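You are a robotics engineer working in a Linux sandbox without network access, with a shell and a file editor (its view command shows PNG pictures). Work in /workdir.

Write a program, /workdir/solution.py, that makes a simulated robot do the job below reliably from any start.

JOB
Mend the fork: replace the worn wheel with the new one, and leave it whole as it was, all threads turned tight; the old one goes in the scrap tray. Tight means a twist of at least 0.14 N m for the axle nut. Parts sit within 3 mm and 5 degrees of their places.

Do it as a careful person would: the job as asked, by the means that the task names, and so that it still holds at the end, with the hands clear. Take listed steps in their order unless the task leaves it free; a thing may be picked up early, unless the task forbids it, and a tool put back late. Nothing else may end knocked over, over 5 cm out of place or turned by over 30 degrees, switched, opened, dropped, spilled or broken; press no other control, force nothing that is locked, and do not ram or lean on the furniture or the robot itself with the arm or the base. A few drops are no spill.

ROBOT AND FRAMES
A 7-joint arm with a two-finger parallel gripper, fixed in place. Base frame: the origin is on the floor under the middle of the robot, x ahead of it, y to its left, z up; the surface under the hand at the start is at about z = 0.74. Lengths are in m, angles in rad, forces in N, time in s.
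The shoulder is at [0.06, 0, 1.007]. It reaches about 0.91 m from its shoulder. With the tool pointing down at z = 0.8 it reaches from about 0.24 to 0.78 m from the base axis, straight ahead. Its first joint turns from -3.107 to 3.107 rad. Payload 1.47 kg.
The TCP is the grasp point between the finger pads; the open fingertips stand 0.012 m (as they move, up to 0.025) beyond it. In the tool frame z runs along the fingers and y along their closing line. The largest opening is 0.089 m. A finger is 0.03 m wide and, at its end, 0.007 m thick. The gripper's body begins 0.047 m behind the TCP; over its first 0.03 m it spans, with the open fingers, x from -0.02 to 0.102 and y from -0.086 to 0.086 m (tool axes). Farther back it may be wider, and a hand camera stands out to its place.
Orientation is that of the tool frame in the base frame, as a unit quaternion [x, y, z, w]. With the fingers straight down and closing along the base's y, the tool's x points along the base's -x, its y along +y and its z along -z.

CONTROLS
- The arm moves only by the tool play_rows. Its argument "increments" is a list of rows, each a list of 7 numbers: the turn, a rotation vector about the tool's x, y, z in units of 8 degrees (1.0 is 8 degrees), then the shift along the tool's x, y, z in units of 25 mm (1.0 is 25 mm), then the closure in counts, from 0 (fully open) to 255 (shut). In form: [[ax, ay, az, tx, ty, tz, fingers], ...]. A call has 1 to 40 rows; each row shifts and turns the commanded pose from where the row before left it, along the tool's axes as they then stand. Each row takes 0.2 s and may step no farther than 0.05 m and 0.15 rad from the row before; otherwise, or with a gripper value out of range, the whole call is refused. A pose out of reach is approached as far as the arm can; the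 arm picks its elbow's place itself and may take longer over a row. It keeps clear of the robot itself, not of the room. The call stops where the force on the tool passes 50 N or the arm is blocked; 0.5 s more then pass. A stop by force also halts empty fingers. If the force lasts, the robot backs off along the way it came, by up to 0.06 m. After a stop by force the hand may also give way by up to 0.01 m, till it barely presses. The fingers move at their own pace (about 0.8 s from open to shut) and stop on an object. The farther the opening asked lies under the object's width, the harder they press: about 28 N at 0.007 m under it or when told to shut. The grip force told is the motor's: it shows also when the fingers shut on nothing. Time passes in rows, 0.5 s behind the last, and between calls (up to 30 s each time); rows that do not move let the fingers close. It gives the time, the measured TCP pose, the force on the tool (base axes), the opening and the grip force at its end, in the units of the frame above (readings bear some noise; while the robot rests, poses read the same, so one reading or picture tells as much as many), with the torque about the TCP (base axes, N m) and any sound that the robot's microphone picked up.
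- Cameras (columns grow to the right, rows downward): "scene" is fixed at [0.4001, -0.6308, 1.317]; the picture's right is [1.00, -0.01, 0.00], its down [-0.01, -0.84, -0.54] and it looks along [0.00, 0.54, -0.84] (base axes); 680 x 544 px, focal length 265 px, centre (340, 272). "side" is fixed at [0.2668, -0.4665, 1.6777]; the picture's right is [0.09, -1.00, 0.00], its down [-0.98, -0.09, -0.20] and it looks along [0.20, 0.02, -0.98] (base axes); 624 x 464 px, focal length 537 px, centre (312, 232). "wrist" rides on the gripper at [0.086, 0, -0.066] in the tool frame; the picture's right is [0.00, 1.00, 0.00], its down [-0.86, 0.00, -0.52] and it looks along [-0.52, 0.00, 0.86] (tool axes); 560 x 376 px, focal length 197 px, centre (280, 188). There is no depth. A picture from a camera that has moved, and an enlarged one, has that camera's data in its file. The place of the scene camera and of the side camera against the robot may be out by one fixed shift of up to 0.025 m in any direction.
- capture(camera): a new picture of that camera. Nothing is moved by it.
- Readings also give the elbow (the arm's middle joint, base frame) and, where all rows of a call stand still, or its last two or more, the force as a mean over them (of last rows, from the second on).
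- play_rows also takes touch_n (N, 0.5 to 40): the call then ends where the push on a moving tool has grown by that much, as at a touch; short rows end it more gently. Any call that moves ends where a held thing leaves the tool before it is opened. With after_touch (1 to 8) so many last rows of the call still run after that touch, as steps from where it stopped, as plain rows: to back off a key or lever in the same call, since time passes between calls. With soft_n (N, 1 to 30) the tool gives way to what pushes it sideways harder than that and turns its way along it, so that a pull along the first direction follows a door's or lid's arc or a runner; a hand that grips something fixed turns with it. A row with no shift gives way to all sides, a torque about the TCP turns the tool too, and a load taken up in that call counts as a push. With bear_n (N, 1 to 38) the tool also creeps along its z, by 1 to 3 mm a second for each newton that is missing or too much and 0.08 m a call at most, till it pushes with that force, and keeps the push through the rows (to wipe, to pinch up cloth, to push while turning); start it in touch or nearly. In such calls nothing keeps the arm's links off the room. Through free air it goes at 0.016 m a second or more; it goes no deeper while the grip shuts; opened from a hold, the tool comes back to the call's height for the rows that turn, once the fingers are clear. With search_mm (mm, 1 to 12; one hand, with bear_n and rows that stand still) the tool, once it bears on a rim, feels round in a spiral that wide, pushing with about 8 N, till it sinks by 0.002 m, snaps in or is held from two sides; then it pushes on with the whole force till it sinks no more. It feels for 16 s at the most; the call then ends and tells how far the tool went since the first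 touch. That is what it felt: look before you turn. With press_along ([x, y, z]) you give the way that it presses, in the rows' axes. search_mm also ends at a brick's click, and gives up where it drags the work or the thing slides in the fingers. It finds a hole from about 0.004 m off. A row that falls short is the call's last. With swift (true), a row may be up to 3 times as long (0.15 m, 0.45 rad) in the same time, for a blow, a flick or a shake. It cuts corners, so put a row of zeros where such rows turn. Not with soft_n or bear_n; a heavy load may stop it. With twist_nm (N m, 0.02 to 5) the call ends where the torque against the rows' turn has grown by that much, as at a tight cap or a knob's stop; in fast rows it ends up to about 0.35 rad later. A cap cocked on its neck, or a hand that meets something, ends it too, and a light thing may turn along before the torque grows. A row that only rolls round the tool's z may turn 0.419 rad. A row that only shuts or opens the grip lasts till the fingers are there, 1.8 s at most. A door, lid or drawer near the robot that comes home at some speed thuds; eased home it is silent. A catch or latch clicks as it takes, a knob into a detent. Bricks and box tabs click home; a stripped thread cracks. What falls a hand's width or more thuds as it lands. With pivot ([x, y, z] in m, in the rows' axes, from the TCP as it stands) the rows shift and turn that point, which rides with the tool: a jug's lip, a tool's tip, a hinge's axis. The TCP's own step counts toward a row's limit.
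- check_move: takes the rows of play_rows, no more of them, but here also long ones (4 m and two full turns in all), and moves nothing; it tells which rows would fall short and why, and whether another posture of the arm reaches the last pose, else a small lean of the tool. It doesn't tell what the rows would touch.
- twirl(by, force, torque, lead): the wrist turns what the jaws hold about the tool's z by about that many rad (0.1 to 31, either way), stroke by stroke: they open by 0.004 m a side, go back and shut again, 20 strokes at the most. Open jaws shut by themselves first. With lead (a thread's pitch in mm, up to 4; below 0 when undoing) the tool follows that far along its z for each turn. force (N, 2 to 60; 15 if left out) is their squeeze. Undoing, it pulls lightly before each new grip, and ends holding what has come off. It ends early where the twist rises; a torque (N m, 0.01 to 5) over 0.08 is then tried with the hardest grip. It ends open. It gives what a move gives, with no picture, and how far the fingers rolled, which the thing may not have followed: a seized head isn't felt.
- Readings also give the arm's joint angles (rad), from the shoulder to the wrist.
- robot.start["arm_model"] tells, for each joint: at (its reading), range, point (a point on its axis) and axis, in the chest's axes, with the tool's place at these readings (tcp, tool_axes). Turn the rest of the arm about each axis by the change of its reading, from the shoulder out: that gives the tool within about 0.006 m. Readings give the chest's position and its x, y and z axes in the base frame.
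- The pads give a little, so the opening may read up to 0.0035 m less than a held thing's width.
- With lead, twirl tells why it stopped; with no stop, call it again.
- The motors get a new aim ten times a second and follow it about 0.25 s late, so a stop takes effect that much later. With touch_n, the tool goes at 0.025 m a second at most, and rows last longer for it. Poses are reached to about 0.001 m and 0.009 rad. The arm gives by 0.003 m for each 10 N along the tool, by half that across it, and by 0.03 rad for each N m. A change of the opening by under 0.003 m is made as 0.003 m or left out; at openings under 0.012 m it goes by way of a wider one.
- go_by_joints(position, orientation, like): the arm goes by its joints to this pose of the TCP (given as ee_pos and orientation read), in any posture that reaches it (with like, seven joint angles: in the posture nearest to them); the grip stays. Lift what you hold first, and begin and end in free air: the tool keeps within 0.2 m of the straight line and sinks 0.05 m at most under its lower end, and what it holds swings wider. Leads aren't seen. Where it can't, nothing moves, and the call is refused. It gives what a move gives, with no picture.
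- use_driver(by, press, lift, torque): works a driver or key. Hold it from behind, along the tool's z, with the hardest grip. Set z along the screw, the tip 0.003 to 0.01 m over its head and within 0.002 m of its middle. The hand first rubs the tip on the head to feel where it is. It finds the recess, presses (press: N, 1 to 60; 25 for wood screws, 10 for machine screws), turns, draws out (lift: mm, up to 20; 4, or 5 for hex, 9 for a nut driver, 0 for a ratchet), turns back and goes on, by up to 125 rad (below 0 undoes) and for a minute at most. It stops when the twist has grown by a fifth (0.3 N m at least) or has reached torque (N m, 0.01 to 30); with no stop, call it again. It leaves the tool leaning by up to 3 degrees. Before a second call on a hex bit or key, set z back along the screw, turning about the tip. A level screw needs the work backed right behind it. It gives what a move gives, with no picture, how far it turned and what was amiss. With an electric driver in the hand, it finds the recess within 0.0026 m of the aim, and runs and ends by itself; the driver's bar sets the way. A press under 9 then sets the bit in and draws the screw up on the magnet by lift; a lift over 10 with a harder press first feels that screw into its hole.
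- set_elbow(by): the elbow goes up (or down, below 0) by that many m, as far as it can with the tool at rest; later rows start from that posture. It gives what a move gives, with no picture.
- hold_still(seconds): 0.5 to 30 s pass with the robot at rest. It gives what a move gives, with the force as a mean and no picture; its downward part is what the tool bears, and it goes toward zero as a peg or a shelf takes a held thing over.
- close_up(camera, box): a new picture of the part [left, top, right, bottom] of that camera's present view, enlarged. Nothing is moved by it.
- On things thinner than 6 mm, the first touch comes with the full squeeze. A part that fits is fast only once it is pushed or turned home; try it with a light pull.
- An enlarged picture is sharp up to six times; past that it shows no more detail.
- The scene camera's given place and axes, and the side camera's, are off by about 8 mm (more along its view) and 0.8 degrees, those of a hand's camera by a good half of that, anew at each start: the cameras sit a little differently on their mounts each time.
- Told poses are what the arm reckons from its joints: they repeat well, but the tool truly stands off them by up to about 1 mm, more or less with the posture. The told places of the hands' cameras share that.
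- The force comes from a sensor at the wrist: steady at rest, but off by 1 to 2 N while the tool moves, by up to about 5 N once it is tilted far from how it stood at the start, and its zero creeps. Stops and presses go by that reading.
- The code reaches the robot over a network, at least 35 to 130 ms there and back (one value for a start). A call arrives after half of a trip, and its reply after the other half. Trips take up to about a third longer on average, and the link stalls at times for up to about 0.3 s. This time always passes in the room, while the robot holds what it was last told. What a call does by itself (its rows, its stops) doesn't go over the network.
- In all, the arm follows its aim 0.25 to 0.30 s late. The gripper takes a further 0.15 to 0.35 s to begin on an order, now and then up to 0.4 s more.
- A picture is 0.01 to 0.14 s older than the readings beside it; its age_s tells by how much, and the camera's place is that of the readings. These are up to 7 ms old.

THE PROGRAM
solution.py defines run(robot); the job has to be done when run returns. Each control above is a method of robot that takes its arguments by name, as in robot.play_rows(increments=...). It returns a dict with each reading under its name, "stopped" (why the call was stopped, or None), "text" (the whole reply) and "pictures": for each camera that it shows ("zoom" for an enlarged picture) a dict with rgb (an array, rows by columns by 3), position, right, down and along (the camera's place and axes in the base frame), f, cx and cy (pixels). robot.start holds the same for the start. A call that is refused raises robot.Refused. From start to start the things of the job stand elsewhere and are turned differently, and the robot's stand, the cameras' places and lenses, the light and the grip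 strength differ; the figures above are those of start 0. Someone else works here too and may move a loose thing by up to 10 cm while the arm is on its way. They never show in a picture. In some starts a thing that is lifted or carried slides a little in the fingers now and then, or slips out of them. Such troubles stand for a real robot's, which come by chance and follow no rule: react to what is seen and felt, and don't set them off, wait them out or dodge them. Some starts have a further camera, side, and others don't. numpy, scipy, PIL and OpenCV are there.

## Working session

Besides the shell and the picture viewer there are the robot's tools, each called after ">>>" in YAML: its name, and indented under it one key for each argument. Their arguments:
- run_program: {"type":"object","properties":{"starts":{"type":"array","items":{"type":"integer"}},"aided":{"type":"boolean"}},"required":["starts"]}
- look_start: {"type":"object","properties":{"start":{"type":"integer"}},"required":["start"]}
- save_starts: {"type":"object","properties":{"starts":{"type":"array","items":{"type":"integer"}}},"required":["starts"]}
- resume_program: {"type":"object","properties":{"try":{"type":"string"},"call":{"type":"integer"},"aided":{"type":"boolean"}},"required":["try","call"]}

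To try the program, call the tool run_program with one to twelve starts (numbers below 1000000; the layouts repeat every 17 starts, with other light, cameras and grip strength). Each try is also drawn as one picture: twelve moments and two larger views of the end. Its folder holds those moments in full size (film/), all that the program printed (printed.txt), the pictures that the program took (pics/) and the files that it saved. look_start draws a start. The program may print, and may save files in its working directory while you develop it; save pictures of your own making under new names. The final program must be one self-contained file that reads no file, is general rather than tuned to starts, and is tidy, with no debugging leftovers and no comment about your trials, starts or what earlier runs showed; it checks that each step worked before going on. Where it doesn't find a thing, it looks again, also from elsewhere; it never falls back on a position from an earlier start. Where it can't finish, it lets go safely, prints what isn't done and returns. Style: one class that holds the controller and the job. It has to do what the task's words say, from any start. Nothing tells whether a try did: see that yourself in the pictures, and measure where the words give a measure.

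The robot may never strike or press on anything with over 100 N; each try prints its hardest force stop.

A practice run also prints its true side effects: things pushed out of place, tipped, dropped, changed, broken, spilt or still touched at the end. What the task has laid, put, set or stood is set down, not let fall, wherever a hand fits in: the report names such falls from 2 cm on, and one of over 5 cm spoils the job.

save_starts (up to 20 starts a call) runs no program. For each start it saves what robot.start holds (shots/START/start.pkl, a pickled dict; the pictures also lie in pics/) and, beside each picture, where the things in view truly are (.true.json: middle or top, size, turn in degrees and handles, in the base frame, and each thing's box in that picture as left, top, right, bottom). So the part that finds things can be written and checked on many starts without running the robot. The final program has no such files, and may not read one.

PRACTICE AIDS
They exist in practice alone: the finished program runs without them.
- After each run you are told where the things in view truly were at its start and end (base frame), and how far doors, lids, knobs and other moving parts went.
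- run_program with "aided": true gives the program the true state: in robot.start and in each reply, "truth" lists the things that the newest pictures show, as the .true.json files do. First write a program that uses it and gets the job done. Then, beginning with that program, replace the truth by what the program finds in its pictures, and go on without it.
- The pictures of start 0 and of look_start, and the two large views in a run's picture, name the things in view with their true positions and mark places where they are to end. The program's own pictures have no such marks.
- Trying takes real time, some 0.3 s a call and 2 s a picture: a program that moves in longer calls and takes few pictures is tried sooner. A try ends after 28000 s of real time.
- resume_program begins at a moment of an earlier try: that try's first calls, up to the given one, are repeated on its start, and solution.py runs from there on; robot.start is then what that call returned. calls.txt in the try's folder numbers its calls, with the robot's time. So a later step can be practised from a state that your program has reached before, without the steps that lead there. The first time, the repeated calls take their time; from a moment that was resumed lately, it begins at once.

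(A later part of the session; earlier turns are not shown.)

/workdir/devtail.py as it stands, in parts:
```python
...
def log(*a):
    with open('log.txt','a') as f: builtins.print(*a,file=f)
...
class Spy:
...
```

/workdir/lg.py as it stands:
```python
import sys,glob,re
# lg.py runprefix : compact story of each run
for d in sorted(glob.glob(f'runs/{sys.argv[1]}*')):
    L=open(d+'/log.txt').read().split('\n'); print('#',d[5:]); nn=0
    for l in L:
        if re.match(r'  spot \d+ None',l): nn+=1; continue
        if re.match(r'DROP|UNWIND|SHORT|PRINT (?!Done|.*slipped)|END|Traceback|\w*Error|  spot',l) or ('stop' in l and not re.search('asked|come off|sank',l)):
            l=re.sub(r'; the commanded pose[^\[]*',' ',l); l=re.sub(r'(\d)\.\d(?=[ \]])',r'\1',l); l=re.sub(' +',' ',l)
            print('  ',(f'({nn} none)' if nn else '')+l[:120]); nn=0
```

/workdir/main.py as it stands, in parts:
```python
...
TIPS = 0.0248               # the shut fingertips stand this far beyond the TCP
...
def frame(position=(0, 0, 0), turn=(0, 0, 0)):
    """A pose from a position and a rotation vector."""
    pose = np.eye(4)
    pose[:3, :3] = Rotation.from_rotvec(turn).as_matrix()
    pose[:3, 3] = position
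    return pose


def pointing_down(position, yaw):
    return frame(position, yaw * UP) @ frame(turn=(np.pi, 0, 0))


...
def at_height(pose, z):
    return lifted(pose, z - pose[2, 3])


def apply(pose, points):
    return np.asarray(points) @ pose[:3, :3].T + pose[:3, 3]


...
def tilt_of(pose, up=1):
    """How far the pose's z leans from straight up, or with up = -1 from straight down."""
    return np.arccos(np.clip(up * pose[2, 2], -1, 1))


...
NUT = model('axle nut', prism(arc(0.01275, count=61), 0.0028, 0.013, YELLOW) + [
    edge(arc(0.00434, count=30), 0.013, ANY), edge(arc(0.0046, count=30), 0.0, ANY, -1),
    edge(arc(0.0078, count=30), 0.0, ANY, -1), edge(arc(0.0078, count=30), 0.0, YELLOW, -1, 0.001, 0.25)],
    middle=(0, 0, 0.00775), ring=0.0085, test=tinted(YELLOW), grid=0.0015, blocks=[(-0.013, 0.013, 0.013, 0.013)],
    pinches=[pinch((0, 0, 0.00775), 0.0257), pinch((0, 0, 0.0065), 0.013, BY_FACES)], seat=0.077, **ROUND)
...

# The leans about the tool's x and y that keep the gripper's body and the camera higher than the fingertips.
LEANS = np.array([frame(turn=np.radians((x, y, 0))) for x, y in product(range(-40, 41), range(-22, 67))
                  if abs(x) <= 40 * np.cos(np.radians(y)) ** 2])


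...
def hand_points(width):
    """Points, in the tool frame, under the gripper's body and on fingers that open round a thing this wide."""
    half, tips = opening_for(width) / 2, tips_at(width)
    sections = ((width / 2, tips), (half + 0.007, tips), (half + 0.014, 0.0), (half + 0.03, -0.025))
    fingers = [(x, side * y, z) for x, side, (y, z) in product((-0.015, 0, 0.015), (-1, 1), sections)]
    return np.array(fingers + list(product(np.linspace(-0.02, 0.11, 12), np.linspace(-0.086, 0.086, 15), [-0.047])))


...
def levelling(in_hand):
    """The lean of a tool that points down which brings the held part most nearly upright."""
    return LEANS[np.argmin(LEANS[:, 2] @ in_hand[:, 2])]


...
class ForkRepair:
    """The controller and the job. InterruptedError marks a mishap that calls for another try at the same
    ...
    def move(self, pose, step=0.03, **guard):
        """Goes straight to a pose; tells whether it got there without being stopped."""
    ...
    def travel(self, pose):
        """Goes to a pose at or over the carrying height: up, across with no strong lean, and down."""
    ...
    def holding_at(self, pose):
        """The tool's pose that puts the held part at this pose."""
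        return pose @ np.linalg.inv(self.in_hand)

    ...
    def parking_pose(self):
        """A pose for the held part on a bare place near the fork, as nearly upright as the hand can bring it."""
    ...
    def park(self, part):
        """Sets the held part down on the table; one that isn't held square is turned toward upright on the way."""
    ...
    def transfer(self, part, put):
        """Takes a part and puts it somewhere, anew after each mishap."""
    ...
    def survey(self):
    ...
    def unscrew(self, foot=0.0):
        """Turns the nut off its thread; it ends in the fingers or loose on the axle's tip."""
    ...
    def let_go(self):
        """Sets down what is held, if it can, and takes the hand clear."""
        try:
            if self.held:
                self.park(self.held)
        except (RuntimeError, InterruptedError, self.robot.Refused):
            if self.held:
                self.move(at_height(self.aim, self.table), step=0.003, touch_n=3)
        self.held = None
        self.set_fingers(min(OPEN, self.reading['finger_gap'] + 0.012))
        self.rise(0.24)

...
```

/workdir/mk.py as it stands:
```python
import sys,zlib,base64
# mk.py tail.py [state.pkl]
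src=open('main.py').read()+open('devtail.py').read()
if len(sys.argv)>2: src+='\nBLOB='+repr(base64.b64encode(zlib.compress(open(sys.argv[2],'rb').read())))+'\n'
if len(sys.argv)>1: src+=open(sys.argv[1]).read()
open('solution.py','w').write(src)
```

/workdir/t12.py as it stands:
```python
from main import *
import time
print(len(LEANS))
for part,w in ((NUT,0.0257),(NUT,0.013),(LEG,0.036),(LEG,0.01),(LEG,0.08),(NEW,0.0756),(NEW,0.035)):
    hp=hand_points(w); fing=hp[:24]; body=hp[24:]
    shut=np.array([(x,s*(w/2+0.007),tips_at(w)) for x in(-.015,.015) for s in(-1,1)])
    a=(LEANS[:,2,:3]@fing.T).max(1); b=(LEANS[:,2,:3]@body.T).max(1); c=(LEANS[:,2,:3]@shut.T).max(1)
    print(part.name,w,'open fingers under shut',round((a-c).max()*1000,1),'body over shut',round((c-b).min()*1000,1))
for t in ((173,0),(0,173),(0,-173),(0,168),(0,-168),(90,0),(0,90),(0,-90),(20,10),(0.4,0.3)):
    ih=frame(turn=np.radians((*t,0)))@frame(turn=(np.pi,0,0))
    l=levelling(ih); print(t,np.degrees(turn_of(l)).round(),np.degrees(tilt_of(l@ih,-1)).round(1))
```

```bash
cd /workdir && cat > ed10.py <<'EOF'
s=open('main.py').read()
def rep(a,b):
    global s
    assert s.count(a)==1,(s.count(a),a); s=s.replace(a,b)
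rep("""# The leans about the tool's x and y that keep the gripper's body and the camera higher than the fingertips.
LEANS = np.array([frame(turn=np.radians((x, y, 0))) for x, y in product(range(-40, 41), range(-22, 67))
                  if abs(x) <= 40 * np.cos(np.radians(y)) ** 2])
""","""# Points under the gripper's body, and the leans of the tool that keep it and the camera higher than the fingertips.
BODY = np.array(list(product(np.linspace(-0.02, 0.11, 12), np.linspace(-0.086, 0.086, 15), [-0.047])))
LEANS = np.array([frame(turn=np.radians((x, y, 0))) for x, y in product(range(-40, 41), range(-22, 67))])
LEANS = LEANS[np.max(LEANS[:, 2, :3] @ BODY.T, axis=1) < TIPS * LEANS[:, 2, 2]]
""")
rep("""    return np.array(fingers + list(product(np.linspace(-0.02, 0.11, 12), np.linspace(-0.086, 0.086, 15), [-0.047])))
""","""    return np.vstack([fingers, BODY])
""")
rep("""    return LEANS[np.argmin(LEANS[:, 2] @ in_hand[:, 2])]
""","""    tilts = np.arccos(np.clip(-LEANS[:, 2] @ in_hand[:, 2], -1, 1))
    return LEANS[np.argmin(tilts + 0.2 * np.abs(LEANS[:, 2, 1]))]
""")
open('main.py','w').write(s)
EOF
python ed10.py && python t12.py && cat > flip.py <<'EOF'

# ---- practice harness: tumbles the nut again and again, to exercise turning it upright
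import random
def run(robot):
    s=Spy(robot); j=ForkRepair(s); r=random.Random(int(robot.start['pictures']['wrist']['rgb'].sum()))
    def tumble(part):
        pose=j.parking_pose(); tool=j.holding_at(pose)
        x,y,_=apply(j.fork,(-0.11,-0.06,0))
        tool=pointing_down((x,y,j.table+0.17),j.working_yaw+np.pi*0)@frame(turn=(r.uniform(-.2,.2),r.uniform(0.9,1.1),0))
        j.travel(tool); j.move(at_height(tool,j.table+r.uniform(0.06,0.085)),touch_n=5)
        j.release(); j.fallen=part
        t=s.T.get(part.name); log('DROP',s.n,'to',apply(np.linalg.inv(j.fork),t['centre'])*1000,'tilt',t['tilt'])
    rel=j.release
    def release(gap=None):
        t0=np.degrees(tilt_of(j.tool@j.in_hand)); part=j.held; rel(gap)
        log('PRINT set at',round(t0),'->',s.T[part.name]['tilt'])
    j.release=release
    try:
        j.survey(); j.unscrew()
        for k in range(7):
            j.transfer(NUT,tumble)
        j.transfer(NUT,j.park)
    except Exception: log(traceback.format_exc()); j.let_go()
    log('END',s.n,s.t,time.process_time(),'elbow',s.low,'wound',round(s.wound,2))
EOF
python mk.py flip.py
```

```text
5015
axle nut 0.0257 open fingers under shut 6.6 body over shut 11.4
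axle nut 0.013 open fingers under shut 6.6 body over shut 9.2
fork leg 0.036 open fingers under shut 6.6 body over shut 12.2
fork leg 0.01 open fingers under shut 6.6 body over shut 8.2
fork leg 0.08 open fingers under shut 2.7 body over shut 10.0
new wheel 0.0756 open fingers under shut 4.1 body over shut 10.6
new wheel 0.035 open fingers under shut 6.6 body over shut 12.2
(173, 0) [-8. 66.  0.] 112.5
(0, 173) [ 0. 66.  0.] 121.0
(0, -173) [ 0. 66.  0.] 107.0
(0, 168) [ 0. 66.  0.] 126.0
(0, -168) [ 0. 66.  0.] 102.0
(90, 0) [-39.   0.   0.] 51.0
(0, 90) [  0. -22.   0.] 68.0
(0, -90) [ 0. 66.  0.] 24.0
(20, 10) [-20. -10.   0.] 0.0
(0.4, 0.3) [0. 0. 0.] 0.5
```

>>> run_program:
  starts: [6355,50,52,55,58,60]
  aided: true

```text
start 6355: the program ran to its end; ended at 700 s after 364 calls; force stops 0; side effects: none; picture: runs/037_start6355/film.png
truly, at the start (base frame, m): new wheel middle [0.312, 0.4, 0.757], turned -118.0 degrees; red fork leg middle [0.47, 0.408, 0.812], turned -90.0 degrees; axle nut middle [0.47, 0.43, 0.824], turned -90.0 degrees; worn wheel middle [0.47, 0.43, 0.789], turned -90.0 degrees; scrap tray top [0.504, 0.249, 0.744], turned -73.0 degrees
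truly, at the end (base frame, m): new wheel middle [0.312, 0.4, 0.757], turned -118.0 degrees; red fork leg middle [0.47, 0.408, 0.812], turned -90.0 degrees; axle nut middle [0.469, 0.54, 0.747], turned 94.0 degrees; worn wheel middle [0.47, 0.43, 0.789], turned -90.0 degrees; scrap tray top [0.504, 0.249, 0.744], turned -73.0 degrees; roller bearing middle [0.445, 0.78, 0.744], turned 71.0 degrees; shaft nut middle [0.36, 0.785, 0.747], turned -90.0 degrees; fork leaflet middle [0.714, 0.357, 0.873], turned -88.0 degrees; scrap tray middle [0.504, 0.249, 0.754], turned -73.0 degrees; orange star wheel middle [0.495, 0.855, 0.747], turned 2.0 degrees; belt pulley middle [0.375, 0.865, 0.748], turned -90.0 degrees
Trying again: the axle nut slipped out of the fingers.
Trying again: the axle nut slipped out of the fingers.
Trying again: the axle nut slipped out of the fingers.
Trying again: the axle nut slipped out of the fingers.

start 50: the program ran to its end; ended at 774 s after 355 calls; force stops 0; side effects: none; picture: runs/037_start50/film.png
truly, at the start (base frame, m): new wheel middle [0.498, -0.221, 0.757], turned -77.0 degrees; red fork leg middle [0.47, -0.392, 0.812], turned -90.0 degrees; axle nut middle [0.47, -0.37, 0.824], turned -90.0 degrees; worn wheel middle [0.47, -0.37, 0.789], turned -90.0 degrees; scrap tray top [0.334, -0.513, 0.744], turned -62.0 degrees; scrap tray middle [0.334, -0.513, 0.754], turned -62.0 degrees
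truly, at the end (base frame, m): new wheel middle [0.498, -0.221, 0.757], turned -77.0 degrees; red fork leg middle [0.47, -0.392, 0.812], turned -90.0 degrees; axle nut middle [0.351, -0.319, 0.747], turned -7.0 degrees; worn wheel middle [0.47, -0.37, 0.789], turned -90.0 degrees; scrap tray top [0.334, -0.513, 0.744], turned -62.0 degrees; scrap tray middle [0.334, -0.513, 0.754], turned -62.0 degrees; shaft nut middle [0.36, -0.015, 0.747], turned -90.0 degrees; roller bearing middle [0.445, -0.02, 0.744], turned 71.0 degrees; fork leaflet middle [0.727, -0.444, 0.873], turned -108.0 degrees; belt pulley middle [0.375, 0.065, 0.748], turned -90.0 degrees; orange star wheel middle [0.495, 0.055, 0.747], turned 2.0 degrees
Trying again: the axle nut slipped out of the fingers.

start 52: the program ran to its end; ended at 653 s after 295 calls; force stops 0; side effects: none; picture: runs/037_start52/film.png
truly, at the start (base frame, m): new wheel middle [0.366, -0.179, 0.757], turned 135.0 degrees; red fork leg middle [0.47, -0.392, 0.812], turned -90.0 degrees; axle nut middle [0.47, -0.37, 0.824], turned -90.0 degrees; worn wheel middle [0.47, -0.37, 0.789], turned -90.0 degrees; scrap tray top [0.336, -0.537, 0.744], turned -101.0 degrees; scrap tray middle [0.336, -0.537, 0.754], turned -101.0 degrees
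truly, at the end (base frame, m): new wheel middle [0.366, -0.179, 0.757], turned 135.0 degrees; red fork leg middle [0.47, -0.392, 0.812], turned -90.0 degrees; axle nut middle [0.47, -0.26, 0.747], turned -96.0 degrees; worn wheel middle [0.47, -0.37, 0.789], turned -90.0 degrees; scrap tray top [0.336, -0.537, 0.744], turned -101.0 degrees; roller bearing middle [0.445, -0.02, 0.744], turned 71.0 degrees; shaft nut middle [0.36, -0.015, 0.747], turned -90.0 degrees; scrap tray middle [0.336, -0.537, 0.754], turned -101.0 degrees; orange star wheel middle [0.495, 0.055, 0.747], turned 2.0 degrees; belt pulley middle [0.375, 0.065, 0.748], turned -90.0 degrees; fork leaflet middle [0.781, -0.459, 0.873], turned -89.0 degrees

start 55: the program ran to its end; ended at 702 s after 337 calls; force stops 0; side effects: none; picture: runs/037_start55/film.png
truly, at the start (base frame, m): new wheel middle [0.105, 0.603, 0.757], turned 10.0 degrees; red fork leg middle [0.242, 0.52, 0.812], turned 0.0 degrees; axle nut middle [0.22, 0.52, 0.824], turned 0.0 degrees; worn wheel middle [0.22, 0.52, 0.789], turned 0.0 degrees; scrap tray top [0.397, 0.478, 0.744], turned -5.0 degrees; scrap tray middle [0.397, 0.478, 0.754], turned -5.0 degrees
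truly, at the end (base frame, m): new wheel middle [0.105, 0.603, 0.757], turned 10.0 degrees; red fork leg middle [0.242, 0.52, 0.812], turned 0.0 degrees; axle nut middle [0.11, 0.506, 0.747], turned -26.0 degrees; worn wheel middle [0.22, 0.52, 0.789], turned 0.0 degrees; scrap tray top [0.397, 0.478, 0.744], turned -5.0 degrees; scrap tray middle [0.397, 0.478, 0.754], turned -5.0 degrees; fork leaflet middle [0.344, 0.788, 0.873], turned -8.0 degrees; roller shaft middle [-0.33, 0.51, 0.83], turned 0.0 degrees
Trying again: the axle nut slipped out of the fingers.
Trying again: the axle nut slipped out of the fingers.
Trying again: the axle nut slipped out of the fingers.

start 58: the program ran to its end; ended at 1140 s after 648 calls; force stops 0; side effects: none; picture: runs/037_start58/film.png
truly, at the start (base frame, m): new wheel middle [0.37, 0.482, 0.757], turned -19.0 degrees; red fork leg middle [0.52, 0.458, 0.812], turned -90.0 degrees; axle nut middle [0.52, 0.48, 0.824], turned -90.0 degrees; worn wheel middle [0.52, 0.48, 0.789], turned -90.0 degrees; scrap tray top [0.524, 0.275, 0.744], turned -116.0 degrees; teal camp t-shirt middle [0.5, -0.248, 0.766], its own corners (two of the hem, then the upper outer ends) [[0.445, -0.271, 0.746], [0.47, -0.224, 0.742], [0.509, -0.282, 0.741], [0.498, -0.102, 0.747]], the middle of its top edge [0.539, -0.21, 0.742], 20% lying open; scrap tray middle [0.524, 0.275, 0.754], turned -116.0 degrees
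truly, at the end (base frame, m): new wheel middle [0.37, 0.482, 0.757], turned -19.0 degrees; red fork leg middle [0.52, 0.458, 0.812], turned -90.0 degrees; axle nut middle [0.431, 0.576, 0.747], turned -59.0 degrees; worn wheel middle [0.52, 0.48, 0.789], turned -90.0 degrees; scrap tray top [0.524, 0.275, 0.744], turned -116.0 degrees; shaft nut middle [0.41, 0.835, 0.747], turned -90.0 degrees; roller bearing middle [0.495, 0.83, 0.744], turned 71.0 degrees; scrap tray middle [0.524, 0.275, 0.754], turned -116.0 degrees; belt pulley middle [0.425, 0.915, 0.748], turned -90.0 degrees; fork leaflet middle [0.783, 0.464, 0.873], turned -91.0 degrees; orange star wheel middle [0.545, 0.905, 0.747], turned 2.0 degrees
Trying again: the axle nut slipped out of the fingers.
Trying again: the axle nut slipped out of the fingers.
Trying again: the axle nut slipped out of the fingers.
Trying again: the axle nut slipped out of the fingers.
Trying again: the axle nut slipped out of the fingers.
Trying again: the axle nut slipped out of the fingers.

start 60: the program ran to its end; ended at 463 s after 168 calls; force stops 0; side effects: none; picture: runs/037_start60/film.png
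truly, at the start (base frame, m): new wheel middle [0.361, -0.262, 0.757], turned 125.0 degrees; red fork leg middle [0.47, -0.392, 0.812], turned -90.0 degrees; axle nut middle [0.47, -0.37, 0.824], turned -90.0 degrees; worn wheel middle [0.47, -0.37, 0.789], turned -90.0 degrees; scrap tray top [0.558, -0.556, 0.744], turned -67.0 degrees; roller bearing middle [0.445, -0.02, 0.744], turned 71.0 degrees; shaft nut middle [0.36, -0.015, 0.747], turned -90.0 degrees; orange star wheel middle [0.495, 0.055, 0.747], turned 2.0 degrees; belt pulley middle [0.375, 0.065, 0.748], turned -90.0 degrees; roller shaft middle [0.46, 0.18, 0.83], turned -90.0 degrees
truly, at the end (base frame, m): new wheel middle [0.361, -0.262, 0.757], turned 125.0 degrees; red fork leg middle [0.47, -0.392, 0.812], turned -90.0 degrees; axle nut middle [0.75, -0.045, 0.753], turned 31.0 degrees; worn wheel middle [0.47, -0.37, 0.789], turned -90.0 degrees; scrap tray top [0.558, -0.556, 0.744], turned -67.0 degrees; scrap tray middle [0.558, -0.556, 0.754], turned -67.0 degrees
```

```bash
cd /workdir && for d in runs/037*; do echo "# $d"; grep -E "PRINT set|DROP|slipped|Error|END" $d/log.txt | sed -E 's/PRINT set at /s/; s/PRINT Trying.*/SLIP/; s/DROP [0-9]+ to.*/D\n/; s/ -> />/' | tr '\n' ' ' | sed 's/D  /D\n/g'; echo; done; tail -30 runs/037_start60/log.txt | cut -c1-170
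```

```text
# runs/037_start50
s59>0 D
s60>90 D
SLIP s103>90 s12>0 s54>0 D
s57>0 D
s57>0 D
s54>90 D
s57>0 s53>90 D
s1>0 s0>0 END 355 774.1 45.447658168 elbow 0.995 wound 0.61 
# runs/037_start52
s63>0 D
s57>0 D
s54>0 D
s59>0 D
s58>0 D
s60>90 D
s46>0 s56>180 D
s103>90 s13>0 s0>0 END 295 652.8 33.010413919 elbow 1.0432 wound 1.09 
# runs/037_start55
s52>90 D
SLIP s56>0 D
s57>0 D
s56>0 D
s54>0 D
s52>0 D
s61>0 D
SLIP s103>90 s46>0 SLIP s0>0 END 337 702.4 41.485092108 elbow 0.948 wound 1.11 
# runs/037_start58
SLIP s1>0 s52>0 D
s0>0 s61>0 D
s0>0 s60>0 D
s0>0 s55>180 D
SLIP s0>0 s64>180 D
s105>90 s24>0 SLIP s104>90 s24>0 s52>0 D
SLIP s1>0 s57>0 D
s1>0 SLIP SLIP s0>0 END 648 1139.8 58.2660456 elbow 1.0371 wound 0.74 
# runs/037_start60
s56>0 D
s60>90 D
    raise RuntimeError(f'the {thing.name} was not found') RuntimeError: the axle nut was not found END 168 463.1 37.408674586 elbow 1.151 wound 0.95 
# runs/037_start6355
s55>0 D
s56>0 D
s61>90 D
s46>0 SLIP s57>90 D
SLIP s36>0 SLIP s62>0 D
s58>0 D
SLIP s55>0 D
s1>0 END 364 700.3 36.612671004 elbow 1.0669 wound 0.87 
  spot 75 None cpu2.0
  spot 85 None cpu2.0
  spot 88 None cpu0.8
  spot 100 None cpu3.3
  spot 112 None cpu2.3
  spot 115 None cpu0.7
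  spot 123 None cpu2.0
  spot 131 None cpu2.3
  spot 138 None cpu0.9
  spot 145 None cpu1.8
  spot 152 None cpu1.9
  spot 160 None cpu1.6
  spot 167 None cpu1.8
Traceback (most recent call last):
  File "solution.py", line 1327, in run
    j.transfer(NUT,tumble)
    ~~~~~~~~~~^^^^^^^^^^^^
  File "solution.py", line 1266, in g
    t0=time.process_time(); Q.clear(); r=f(self,*a,**k); q=' '.join(f'q{x:.2f}' for x in Q[-1:])
                                         ~^^^^^^^^^^^^^
  File "solution.py", line 950, in transfer
    self.take(part)
    ~~~~~~~~~^^^^^^
  File "solution.py", line 840, in take
    pose = self.locate(part, skip=len(failed) // 2)
  File "solution.py", line 767, in locate
    raise RuntimeError(f'the {thing.name} was not found')
RuntimeError: the axle nut was not found

END 168 463.1 37.408674586 elbow 1.151 wound 0.95
```

```bash
cd /workdir && for p in $(ls runs | cut -c1-3 | uniq | tail -22); do n=$(ls -d runs/${p}_* | wc -l); s=$(cat runs/${p}_*/printed.txt 2>/dev/null | grep -c slipped); h=$(cat runs/${p}_*/log.txt 2>/dev/null | grep -c '^DROP'); st=$(cat runs/${p}_*/printed.txt 2>/dev/null | grep Stopped | cut -c1-60 | tr '\n' '|'); echo "$p n=$n slips=$s harness=$h $st"; done
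```

```text
016 n=4 slips=5 harness=0 Stopped: the axle nut was not found. Not done: screw the axl|Stopped: the fork leg was not found. Not done: put the fork |
017 n=1 slips=0 harness=0 
018 n=3 slips=0 harness=0 
019 n=1 slips=0 harness=0 
020 n=1 slips=0 harness=0 
021 n=4 slips=0 harness=0 
022 n=12 slips=5 harness=0 
023 n=8 slips=26 harness=19 Stopped: the new wheel was not found. Not done: fit the new |Stopped: the new wheel was not found. Not done: fit the new |
024 n=8 slips=36 harness=35 Stopped: the axle nut was not found. Not done: take the axle|Stopped: no place was found to set the axle nut down. Not do|
025 n=1 slips=0 harness=0 
026 n=1 slips=0 harness=0 
027 n=8 slips=30 harness=25 Stopped: the worn wheel could not be gripped. Not done: put |Stopped: no place was found to set the worn wheel down. Not |Stopped: the nut did not come tight. Not done: screw the axl|
028 n=8 slips=51 harness=41 Stopped: the fork leg could not be gripped. Not done: put th|Stopped: the scrap tray was not found. Not done: put the wor|Stopped: the axle nut was not found. Not done: screw the axl|
029 n=2 slips=2 harness=0 Stopped: enough. Not done: put the fork leg back; screw the |Stopped: enough. Not done: put the fork leg back; screw the |
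030 n=1 slips=0 harness=0 
031 n=4 slips=6 harness=8 
032 n=4 slips=6 harness=8 
033 n=12 slips=9 harness=0 
034 n=8 slips=39 harness=23 
035 n=6 slips=19 harness=18 Stopped: enough. Not done: fit the new wheel; put the fork l|Stopped: the worn wheel is not in the tray. Not done: put th|Stopped: enough. Not done: fit the new wheel; put the fork l|Stopped: enough. Not done: fit the new wheel; put the fork l|Stopped: enough. Not done: fit the new wheel; put the fork l|Stopped: enough. Not done: fit the new wheel; put the fork l|
036 n=12 slips=5 harness=0 Stopped: no place was found to set the axle nut down. Not do|
037 n=6 slips=14 harness=37 
```

```bash
cd /workdir && python mk.py
```

```text
(no output)
```

>>> run_program:
  starts: [300,301,302,303,304,305,306,307,308,309,310,311]

```text
start 300: the program ran to its end; ended at 598 s after 171 calls; force stops 0; side effects: none; picture: runs/038_start300/film.png
truly, at the start (base frame, m): new wheel middle [0.159, 0.579, 0.757], turned -13.0 degrees; red fork leg middle [0.327, 0.55, 0.812], turned -45.0 degrees; axle nut middle [0.311, 0.566, 0.824], turned -45.0 degrees; worn wheel middle [0.311, 0.566, 0.789], turned -45.0 degrees; scrap tray top [0.449, 0.386, 0.744], turned -77.0 degrees
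truly, at the end (base frame, m): new wheel middle [0.311, 0.566, 0.789], turned -18.0 degrees; red fork leg middle [0.327, 0.55, 0.812], turned -45.0 degrees; axle nut middle [0.311, 0.566, 0.824], turned -56.0 degrees; worn wheel middle [0.451, 0.386, 0.761], turned -47.0 degrees; scrap tray top [0.45, 0.386, 0.744], turned -77.0 degrees; scrap tray middle [0.45, 0.386, 0.754], turned -77.0 degrees; fork leaflet middle [0.549, 0.738, 0.873], turned -59.0 degrees
Done: the new wheel is fitted, the nut is home and tight, and the worn wheel lies in the tray.

start 301: the program ran to its end; ended at 595 s after 188 calls; force stops 0; side effects: none; picture: runs/038_start301/film.png
truly, at the start (base frame, m): new wheel middle [0.448, -0.337, 0.757], turned 153.0 degrees; red fork leg middle [0.52, -0.492, 0.812], turned -90.0 degrees; axle nut middle [0.52, -0.47, 0.824], turned -90.0 degrees; worn wheel middle [0.52, -0.47, 0.789], turned -90.0 degrees; scrap tray top [0.399, -0.631, 0.744], turned -58.0 degrees; roller shaft middle [0.51, 0.08, 0.83], turned -90.0 degrees; belt pulley middle [0.425, -0.035, 0.748], turned -90.0 degrees; shaft nut middle [0.41, -0.115, 0.747], turned -90.0 degrees; roller bearing middle [0.495, -0.12, 0.744], turned 71.0 degrees; orange star wheel middle [0.545, -0.045, 0.747], turned 2.0 degrees; green intake wheel middle [0.56, 0.21, 0.75], turned -44.0 degrees; green intake wheel middle [0.5, 0.285, 0.75], turned 48.0 degrees
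truly, at the end (base frame, m): new wheel middle [0.52, -0.47, 0.789], turned 150.0 degrees; red fork leg middle [0.52, -0.492, 0.812], turned -90.0 degrees; axle nut middle [0.52, -0.47, 0.824], turned -102.0 degrees; worn wheel middle [0.4, -0.632, 0.761], turned -91.0 degrees; scrap tray top [0.399, -0.631, 0.744], turned -58.0 degrees; scrap tray middle [0.399, -0.631, 0.754], turned -58.0 degrees; fork leaflet middle [0.784, -0.534, 0.873], turned -108.0 degrees
Trying again: the worn wheel slipped out of the fingers.
Done: the new wheel is fitted, the nut is home and tight, and the worn wheel lies in the tray.

start 302: the program ran to its end; ended at 700 s after 175 calls; force stops 0; side effects: none; picture: runs/038_start302/film.png
truly, at the start (base frame, m): new wheel middle [0.551, 0.223, 0.757], turned 42.0 degrees; red fork leg middle [0.716, 0.161, 0.812], turned -45.0 degrees; axle nut middle [0.7, 0.177, 0.824], turned -45.0 degrees; worn wheel middle [0.7, 0.177, 0.789], turned -45.0 degrees; scrap tray top [0.742, -0.041, 0.744], turned -59.0 degrees; shaft nut middle [0.371, 0.35, 0.747], turned -45.0 degrees; roller bearing middle [0.435, 0.407, 0.744], turned 116.0 degrees; belt pulley middle [0.325, 0.417, 0.748], turned -45.0 degrees; orange star wheel middle [0.417, 0.495, 0.747], turned 47.0 degrees; roller shaft middle [0.304, 0.559, 0.83], turned -45.0 degrees
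truly, at the end (base frame, m): new wheel middle [0.7, 0.177, 0.789], turned 120.0 degrees; red fork leg middle [0.716, 0.161, 0.812], turned -45.0 degrees; axle nut middle [0.7, 0.177, 0.824], turned 164.0 degrees; worn wheel middle [0.742, -0.042, 0.761], turned -30.0 degrees; scrap tray top [0.742, -0.041, 0.744], turned -59.0 degrees; scrap tray middle [0.742, -0.041, 0.754], turned -59.0 degrees
Done: the new wheel is fitted, the nut is home and tight, and the worn wheel lies in the tray.

start 303: the program ran to its end; ended at 610 s after 170 calls; force stops 0; side effects: none; picture: runs/038_start303/film.png
truly, at the start (base frame, m): new wheel middle [0.312, 0.4, 0.757], turned -118.0 degrees; red fork leg middle [0.47, 0.408, 0.812], turned -90.0 degrees; axle nut middle [0.47, 0.43, 0.824], turned -90.0 degrees; worn wheel middle [0.47, 0.43, 0.789], turned -90.0 degrees; scrap tray top [0.504, 0.249, 0.744], turned -73.0 degrees; scrap tray middle [0.504, 0.249, 0.754], turned -73.0 degrees
truly, at the end (base frame, m): new wheel middle [0.47, 0.43, 0.789], turned 152.0 degrees; red fork leg middle [0.47, 0.408, 0.812], turned -90.0 degrees; axle nut middle [0.47, 0.43, 0.824], turned -106.0 degrees; worn wheel middle [0.505, 0.249, 0.761], turned 137.0 degrees; scrap tray top [0.504, 0.249, 0.744], turned -73.0 degrees; scrap tray middle [0.504, 0.249, 0.754], turned -73.0 degrees; fork leaflet middle [0.714, 0.357, 0.873], turned -88.0 degrees
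Done: the new wheel is fitted, the nut is home and tight, and the worn wheel lies in the tray.

start 304: the program ran to its end; ended at 606 s after 186 calls; force stops 0; side effects: none; picture: runs/038_start304/film.png
truly, at the start (base frame, m): new wheel middle [0.385, 0.55, 0.757], turned -145.0 degrees; red fork leg middle [0.47, 0.408, 0.812], turned -90.0 degrees; axle nut middle [0.47, 0.43, 0.824], turned -90.0 degrees; worn wheel middle [0.47, 0.43, 0.789], turned -90.0 degrees; scrap tray top [0.461, 0.241, 0.744], turned -103.0 degrees; scrap tray middle [0.461, 0.241, 0.754], turned -103.0 degrees
truly, at the end (base frame, m): new wheel middle [0.47, 0.43, 0.789], turned -151.0 degrees; red fork leg middle [0.47, 0.408, 0.812], turned -90.0 degrees; axle nut middle [0.47, 0.43, 0.824], turned -99.0 degrees; worn wheel middle [0.46, 0.24, 0.761], turned 107.0 degrees; scrap tray top [0.461, 0.241, 0.744], turned -103.0 degrees; scrap tray middle [0.461, 0.241, 0.754], turned -103.0 degrees; fork leaflet middle [0.709, 0.308, 0.873], turned -104.0 degrees
Trying again: the fork leg slipped out of the fingers.
Done: the new wheel is fitted, the nut is home and tight, and the worn wheel lies in the tray.

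start 305: the program ran to its end; ended at 617 s after 171 calls; force stops 0; side effects: none; picture: runs/038_start305/film.png
truly, at the start (base frame, m): new wheel middle [0.498, -0.221, 0.757], turned -77.0 degrees; red fork leg middle [0.47, -0.392, 0.812], turned -90.0 degrees; axle nut middle [0.47, -0.37, 0.824], turned -90.0 degrees; worn wheel middle [0.47, -0.37, 0.789], turned -90.0 degrees; scrap tray top [0.334, -0.513, 0.744], turned -62.0 degrees; shaft nut middle [0.36, -0.015, 0.747], turned -90.0 degrees; roller bearing middle [0.445, -0.02, 0.744], turned 71.0 degrees; belt pulley middle [0.375, 0.065, 0.748], turned -90.0 degrees; orange star wheel middle [0.495, 0.055, 0.747], turned 2.0 degrees
truly, at the end (base frame, m): new wheel middle [0.47, -0.37, 0.789], turned 11.0 degrees; red fork leg middle [0.47, -0.392, 0.812], turned -90.0 degrees; axle nut middle [0.47, -0.37, 0.824], turned 75.0 degrees; worn wheel middle [0.333, -0.514, 0.761], turned -92.0 degrees; scrap tray top [0.334, -0.514, 0.744], turned -62.0 degrees; scrap tray middle [0.334, -0.514, 0.754], turned -62.0 degrees; fork leaflet middle [0.726, -0.444, 0.873], turned -108.0 degrees
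Done: the new wheel is fitted, the nut is home and tight, and the worn wheel lies in the tray.

start 306: the program ran to its end; ended at 750 s after 173 calls; force stops 0; side effects: none; picture: runs/038_start306/film.png
truly, at the start (base frame, m): new wheel middle [0.554, -0.235, 0.757], turned -13.0 degrees; red fork leg middle [0.47, -0.392, 0.812], turned -90.0 degrees; axle nut middle [0.47, -0.37, 0.824], turned -90.0 degrees; worn wheel middle [0.47, -0.37, 0.789], turned -90.0 degrees; scrap tray top [0.435, -0.581, 0.744], turned -68.0 degrees
truly, at the end (base frame, m): new wheel middle [0.47, -0.37, 0.789], turned 73.0 degrees; red fork leg middle [0.47, -0.392, 0.812], turned -90.0 degrees; axle nut middle [0.47, -0.37, 0.824], turned 12.0 degrees; worn wheel middle [0.436, -0.581, 0.761], turned -98.0 degrees; scrap tray top [0.435, -0.581, 0.744], turned -68.0 degrees; scrap tray middle [0.435, -0.581, 0.754], turned -68.0 degrees; fork leaflet middle [0.803, -0.428, 0.873], turned -85.0 degrees
Done: the new wheel is fitted, the nut is home and tight, and the worn wheel lies in the tray.

start 307: the program ran to its end; ended at 610 s after 171 calls; force stops 0; side effects: none; picture: runs/038_start307/film.png
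truly, at the start (base frame, m): new wheel middle [0.366, -0.179, 0.757], turned 135.0 degrees; red fork leg middle [0.47, -0.392, 0.812], turned -90.0 degrees; axle nut middle [0.47, -0.37, 0.824], turned -90.0 degrees; worn wheel middle [0.47, -0.37, 0.789], turned -90.0 degrees; scrap tray top [0.336, -0.537, 0.744], turned -101.0 degrees
truly, at the end (base frame, m): new wheel middle [0.47, -0.37, 0.789], turned -35.0 degrees; red fork leg middle [0.47, -0.391, 0.812], turned -90.0 degrees; axle nut middle [0.47, -0.37, 0.824], turned 79.0 degrees; worn wheel middle [0.335, -0.537, 0.761], turned -131.0 degrees; scrap tray top [0.335, -0.536, 0.744], turned -101.0 degrees; scrap tray middle [0.335, -0.536, 0.754], turned -101.0 degrees
Done: the new wheel is fitted, the nut is home and tight, and the worn wheel lies in the tray.

start 308: the program ran to its end; ended at 740 s after 189 calls; force stops 0; side effects: none; picture: runs/038_start308/film.png
truly, at the start (base frame, m): new wheel middle [0.267, 0.523, 0.757], turned 92.0 degrees; red fork leg middle [0.397, 0.409, 0.812], turned -45.0 degrees; axle nut middle [0.382, 0.424, 0.824], turned -45.0 degrees; worn wheel middle [0.382, 0.424, 0.789], turned -45.0 degrees; scrap tray top [0.49, 0.231, 0.744], turned -48.0 degrees; shaft nut middle [0.053, 0.598, 0.747], turned -45.0 degrees
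truly, at the end (base frame, m): new wheel middle [0.382, 0.424, 0.789], turned 179.0 degrees; red fork leg middle [0.398, 0.408, 0.812], turned -45.0 degrees; axle nut middle [0.382, 0.424, 0.824], turned 93.0 degrees; worn wheel middle [0.491, 0.231, 0.761], turned -74.0 degrees; scrap tray top [0.49, 0.231, 0.744], turned -48.0 degrees; scrap tray middle [0.49, 0.231, 0.754], turned -48.0 degrees; fork leaflet middle [0.581, 0.513, 0.873], turned -46.0 degrees
Trying again: the fork leg slipped out of the fingers.
Done: the new wheel is fitted, the nut is home and tight, and the worn wheel lies in the tray.

start 309: the program ran to its end; ended at 648 s after 199 calls; force stops 0; side effects: none; picture: runs/038_start309/film.png
truly, at the start (base frame, m): new wheel middle [0.198, 0.596, 0.757], turned -54.0 degrees; red fork leg middle [0.342, 0.52, 0.812], turned 0.0 degrees; axle nut middle [0.32, 0.52, 0.824], turned 0.0 degrees; worn wheel middle [0.32, 0.52, 0.789], turned 0.0 degrees; scrap tray top [0.548, 0.499, 0.744], turned -18.0 degrees; scrap tray middle [0.548, 0.499, 0.754], turned -18.0 degrees
truly, at the end (base frame, m): new wheel middle [0.32, 0.52, 0.789], turned 159.0 degrees; red fork leg middle [0.342, 0.52, 0.812], turned 0.0 degrees; axle nut middle [0.32, 0.52, 0.824], turned -14.0 degrees; worn wheel middle [0.549, 0.499, 0.761], turned 12.0 degrees; scrap tray top [0.549, 0.499, 0.744], turned -18.0 degrees; scrap tray middle [0.549, 0.499, 0.754], turned -18.0 degrees; fork leaflet middle [0.382, 0.839, 0.873], turned 3.0 degrees
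Trying again: the fork leg slipped out of the fingers.
Done: the new wheel is fitted, the nut is home and tight, and the worn wheel lies in the tray.

start 310: the program ran to its end; ended at 755 s after 272 calls; force stops 0; side effects: none; picture: runs/038_start310/film.png
truly, at the start (base frame, m): new wheel middle [0.105, 0.603, 0.757], turned 10.0 degrees; red fork leg middle [0.242, 0.52, 0.812], turned 0.0 degrees; axle nut middle [0.22, 0.52, 0.824], turned 0.0 degrees; worn wheel middle [0.22, 0.52, 0.789], turned 0.0 degrees; scrap tray top [0.397, 0.478, 0.744], turned -5.0 degrees; roller bearing middle [-0.13, 0.495, 0.744], turned 161.0 degrees; shaft nut middle [-0.135, 0.41, 0.747], turned 0.0 degrees; orange star wheel middle [-0.205, 0.545, 0.747], turned 92.0 degrees; roller shaft middle [-0.33, 0.51, 0.83], turned 0.0 degrees; belt pulley middle [-0.215, 0.425, 0.748], turned 0.0 degrees; roller leaflet middle [-0.33, 0.799, 0.873], turned 0.0 degrees
truly, at the end (base frame, m): new wheel middle [0.22, 0.52, 0.789], turned 15.0 degrees; red fork leg middle [0.243, 0.52, 0.812], turned 0.0 degrees; axle nut middle [0.22, 0.52, 0.824], turned -53.0 degrees; worn wheel middle [0.398, 0.478, 0.761], turned 141.0 degrees; scrap tray top [0.397, 0.478, 0.744], turned -5.0 degrees; scrap tray middle [0.397, 0.478, 0.754], turned -5.0 degrees; fork leaflet middle [0.344, 0.788, 0.873], turned -8.0 degrees
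Trying again: the axle nut slipped out of the fingers.
Trying again: the worn wheel slipped out of the fingers.
Done: the new wheel is fitted, the nut is home and tight, and the worn wheel lies in the tray.

start 311: the program ran to its end; ended at 603 s after 177 calls; force stops 0; side effects: none; picture: runs/038_start311/film.png
truly, at the start (base frame, m): new wheel middle [0.226, 0.336, 0.757], turned -55.0 degrees; red fork leg middle [0.442, 0.52, 0.812], turned 0.0 degrees; axle nut middle [0.42, 0.52, 0.824], turned 0.0 degrees; worn wheel middle [0.42, 0.52, 0.789], turned 0.0 degrees; scrap tray top [0.648, 0.471, 0.744], turned 8.0 degrees; shaft nut middle [0.065, 0.41, 0.747], turned 0.0 degrees; belt pulley middle [-0.015, 0.425, 0.748], turned 0.0 degrees; roller bearing middle [0.07, 0.495, 0.744], turned 161.0 degrees; roller shaft middle [-0.13, 0.51, 0.83], turned 0.0 degrees; orange star wheel middle [-0.005, 0.545, 0.747], turned 92.0 degrees
truly, at the end (base frame, m): new wheel middle [0.42, 0.519, 0.789], turned 78.0 degrees; red fork leg middle [0.442, 0.519, 0.812], turned 0.0 degrees; axle nut middle [0.42, 0.52, 0.824], turned -8.0 degrees; worn wheel middle [0.651, 0.472, 0.761], turned -21.0 degrees; scrap tray top [0.648, 0.471, 0.744], turned 8.0 degrees; scrap tray middle [0.648, 0.471, 0.754], turned 8.0 degrees; fork leaflet middle [0.491, 0.814, 0.873], turned 11.0 degrees
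Done: the new wheel is fitted, the nut is home and tight, and the worn wheel lies in the tray.
```

```bash
cd /workdir && python lg.py 038
```

```text
# 038_start300
   END 171 597 10.141104164 elbow 1.1301 wound 0.88
# 038_start301
   UNWIND 2 was 1.31 [-0.19, 0.007, 0.117, 1.681, 0.002, 1.454, -0.002]
    stop 69 play_rows 15 stopped in row 17: the held thing left the tool [0.5195, -0.4689, 0.8745] [-0.1, 0.1, -0]
    stop 70 play_rows None stopped in row 1: the held thing left the tool [0.5194, -0.4687, 0.8793] [0.1, 0.2, -0]
    spot 75 [ 0 -0 32] y89 t0 cpu0.3
   END 188 594 11.591323481 elbow 1.0831 wound 0.9
# 038_start302
    stop 27 twirl None it turns too hard, or the strokes slip, at about 0.31 N m [0.7003, 0.1763, 0.8525] [0.3, -0.5, -0]
   END 175 699 10.797573432 elbow 1.1161 wound 1.02
# 038_start303
   UNWIND 1 was 0 [0.117, 0.007, -0.098, 1.682, 0.0, 1.449, 0.002]
   END 170 610 11.575231965 elbow 1.122 wound 0.84
# 038_start304
    stop 46 play_rows 15 stopped in row 8: the held thing left the tool [0.4701, 0.407, 0.8683] [0.4, -0.1, 0]
    spot 51 [ 2 0 68] y-0 t3 cpu0.1
   END 186 606 11.537678742 elbow 1.108 wound 1.21
# 038_start305
   END 171 617 11.239584952 elbow 1.2099 wound 1.1
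# 038_start306
   END 173 750 10.614060712 elbow 1.1128 wound 1.13
# 038_start307
   END 171 610 10.791252698 elbow 1.194 wound 0.84
# 038_start308
    stop 27 twirl None it turns too hard, or the strokes slip, at about 0.29 N m [0.3828, 0.4238, 0.8529] [0.0, -0.1, 0]
    stop 121 play_rows 15 stopped in row 5: the held thing left the tool [0.3128, 0.2799, 0.7883] [-0.2, 0.0, -0]
    spot 127 [ 30 -150 -0. ] y-0 t0 cpu0.3
   END 189 739 11.454893942 elbow 1.214 wound 1.0
# 038_start309
    spot 99 [-176 153. -0. ] y-0 t0 cpu0.1
    stop 131 play_rows 15 stopped in row 8: the held thing left the tool [0.3143, 0.4009, 0.8034] [-0.1, 0.3, 0]
    spot 137 [ -30 -117 0. ] y7 t0 cpu0.4
   END 199 648 11.212180182 elbow 1.084 wound 0.94
# 038_start310
    stop 27 play_rows None stopped in row 10: the held thing left the tool [0.11, 0.5057, 0.8744] [0.0, 0.1, -0]
    spot 37 [-83 -63 13. ] y-179 t180 cpu1.2
    spot 67 [ 54 -139 12] y-0 t90 cpu2.0
    spot 91 [ -20. -119 -0. ] y0 t0 cpu0.4
    stop 141 play_rows 15 stopped in row 17: the held thing left the tool [0.2198, 0.5211, 0.8745] [0.1, -0.2, -0]
    stop 142 play_rows None stopped in row 1: the held thing left the tool [0.2196, 0.5214, 0.8791] [0.4, -0.1, -0]
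    spot 147 [ 0 -0 31] y0 t0 cpu0.3
    spot 210 [ 18 -86. -0. ] y-0 t0 cpu0.3
   END 272 755 18.736495591 elbow 1.1779 wound 1.04
# 038_start311
    spot 87 [230 -46 4] y0 t0 cpu0.2
   UNWIND 113 was 2.87 [0.742, 0.01, 0.222, 1.677, 0.002, 1.454, 0]
   END 177 602 10.691960855 elbow 1.0651 wound 0.69
```

```bash
cd /workdir && for d in runs/038*; do echo "$d $(grep -E 'twist_of_nut|feel_nut' $d/log.txt | awk '{printf "%s=%s ",$1,$3}')"; done; grep -A12 "unscrew" runs/038_start302/log.txt | cut -c1-190 | head -14; grep -B2 -A12 "lower.*" runs/038_start302/log.txt | tail -16 | cut -c1-190
```

```text
runs/038_start300 feel_nut=-0.0048 twist_of_nut=0.2500 feel_nut=0.0002 
runs/038_start301 feel_nut=-0.0008 twist_of_nut=0.2400 feel_nut=-0.0002 
runs/038_start302 feel_nut=-0.0024 twist_of_nut=0.2700 feel_nut=0.0001 
runs/038_start303 feel_nut=-0.0054 twist_of_nut=0.2500 feel_nut=0.0000 
runs/038_start304 feel_nut=0.0066 twist_of_nut=0.2500 feel_nut=0.0001 
runs/038_start305 feel_nut=0.0005 twist_of_nut=0.2300 feel_nut=0.0000 
runs/038_start306 feel_nut=0.0031 twist_of_nut=0.2500 feel_nut=0.0002 
runs/038_start307 feel_nut=-0.0012 twist_of_nut=0.2400 feel_nut=0.0000 
runs/038_start308 feel_nut=-0.0087 twist_of_nut=0.2600 feel_nut=-0.0002 
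runs/038_start309 feel_nut=-0.0020 twist_of_nut=0.2800 feel_nut=0.0002 
runs/038_start310 feel_nut=0.0001 twist_of_nut=0.2300 feel_nut=-0.0001 
runs/038_start311 feel_nut=-0.0023 twist_of_nut=0.2700 feel_nut=0.0000 
== 17 37s unscrew 
    twirl 21 -13.282 [0.7005, 0.1761, 0.8474] 0.0389 [0.4, 0.0, -0.2] None
    twirl 23 -12.741 [0.7005, 0.176, 0.8509] 0.0389 [0.5, -0.2, -0.2] None
    twirl 25 -12.566 [0.7, 0.1762, 0.8525] 0.0389 [0.4, -0.4, -0.3] None
    stop 27 twirl None it turns too hard, or the strokes slip, at about 0.31 N m [0.7003, 0.1763, 0.8525] [0.3, -0.5, -0.4]
    twirl 27 -4.59 [0.7003, 0.1763, 0.8525] 0.0389 [0.3, -0.5, -0.4] None
    stop 29 twirl None it has come off its thread and is still held [0.701, 0.1757, 0.8591] [0.5, -0.5, -0.7]
    twirl 29 -7.54 [0.701, 0.1757, 0.8591] 0.0255 [0.5, -0.5, -0.7] None
== 29 356s transfer axle nut park
  parking_pose 29 [-110.   30.    0.] y-180.0 t0.0 cpu0.2
  inhand 32 q0.97 [-2.  -0.3 -1.3] t0.5 0.0255 F [0.5, -0.2, -0.4] 
  inhand 34 q0.95 [-2.1  0.  -1.5] t0.6 0.0255 F [0.6, -0.3, -0.5] 
  lower 35 0.4 off [ 1.4 -0.2] [0.6, -0.5, -0.1]
  inhand 147 q0.92 [1.6 0.7 0.6] t0.8 0.0259 F [0.4, 0.1, -0.3] 
  inhand 149 q0.99 [ 1.5 -0.1  0.4] t0.7 0.0259 F [0.5, -0.2, -0.4] 
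    stop 151 play_rows 6 stopped in row 5: the force on the tool changed by as much as was asked; the commanded pose now lies on the ro [0.6991, 0.1776, 0.8518] [0.3, -0.4, 0.5]
  lower 151 0.6 off [-0.2  0. ] [0.3, -0.4, 0.5]
    twirl 153 20.769 [0.7006, 0.1759, 0.8475] 0.0389 [0.7, -0.4, 0.0] None
    twirl 155 15.708 [0.7012, 0.1764, 0.8445] 0.0389 [0.8, -0.6, 0.1] None
    stop 157 twirl None the twist at the wrist rose to the torque asked for [0.7006, 0.1763, 0.8444] [0.8, -0.7, -0.2]
    twirl 157 0.716 [0.7006, 0.1763, 0.8444] 0.0389 [0.8, -0.7, -0.2] None
  twist_of_nut 163 0.2700 cpu0.0
  feel_nut 168 0.0001 cpu0.0
== 168 692s finish 
  measure 172 scrap tray q1.00 [ 183.  -124.9    1. ] y165.2 t0.0 
  measure 174 worn wheel q0.98 [ 183.8 -125.7    4.5] y15.1 t0.0 
  is_scrapped 174 True cpu0.1
PRINT Done: the new wheel is fitted, the nut is home and tight, and the worn wheel lies in the tray.
END 175 699.5 10.797573432 elbow 1.1161 wound 1.02
```

View /workdir/runs/038_start310/film.png

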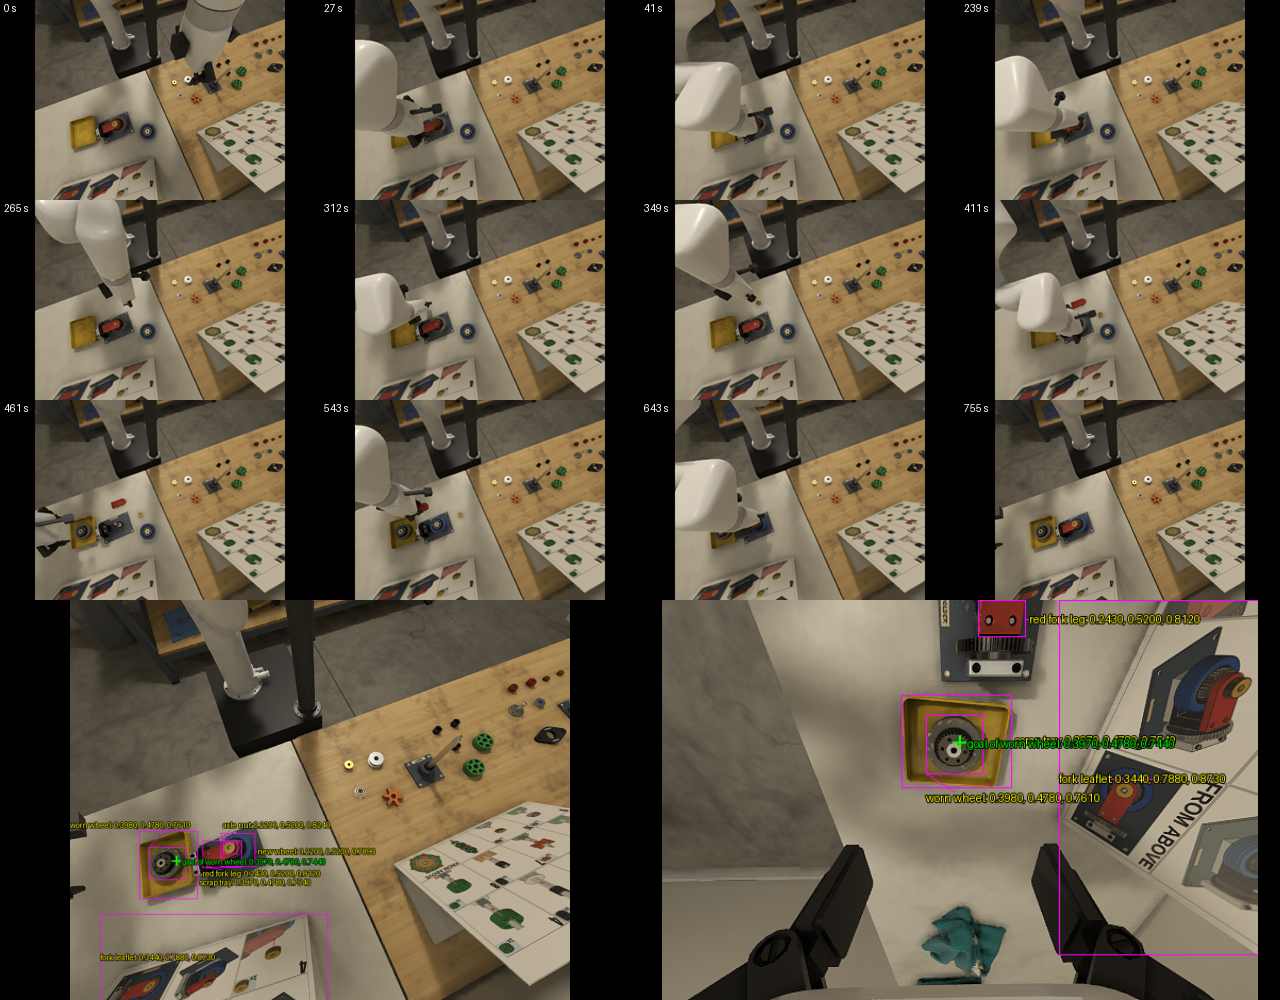

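```bash
cd /workdir && cat > ed11.py <<'EOF'
s=open('main.py').read()
def rep(a,b):
    global s
    assert s.count(a)==1,(s.count(a),a); s=s.replace(a,b)
rep("""        try:
            if self.held:
                self.park(self.held)
        except (RuntimeError, InterruptedError, self.robot.Refused):
            if self.held:
                self.move(at_height(self.aim, self.table), step=0.003, touch_n=3)
        self.held = None
""","""        if self.held:
            with suppress(RuntimeError, InterruptedError, self.robot.Refused):
                self.park(self.held)
        if self.held:
            self.held = None
            self.move(at_height(self.aim, self.table), step=0.003, touch_n=3)
""")
open('main.py','w').write(s)
EOF
python ed11.py && python mk.py
```

```text
(no output)
```

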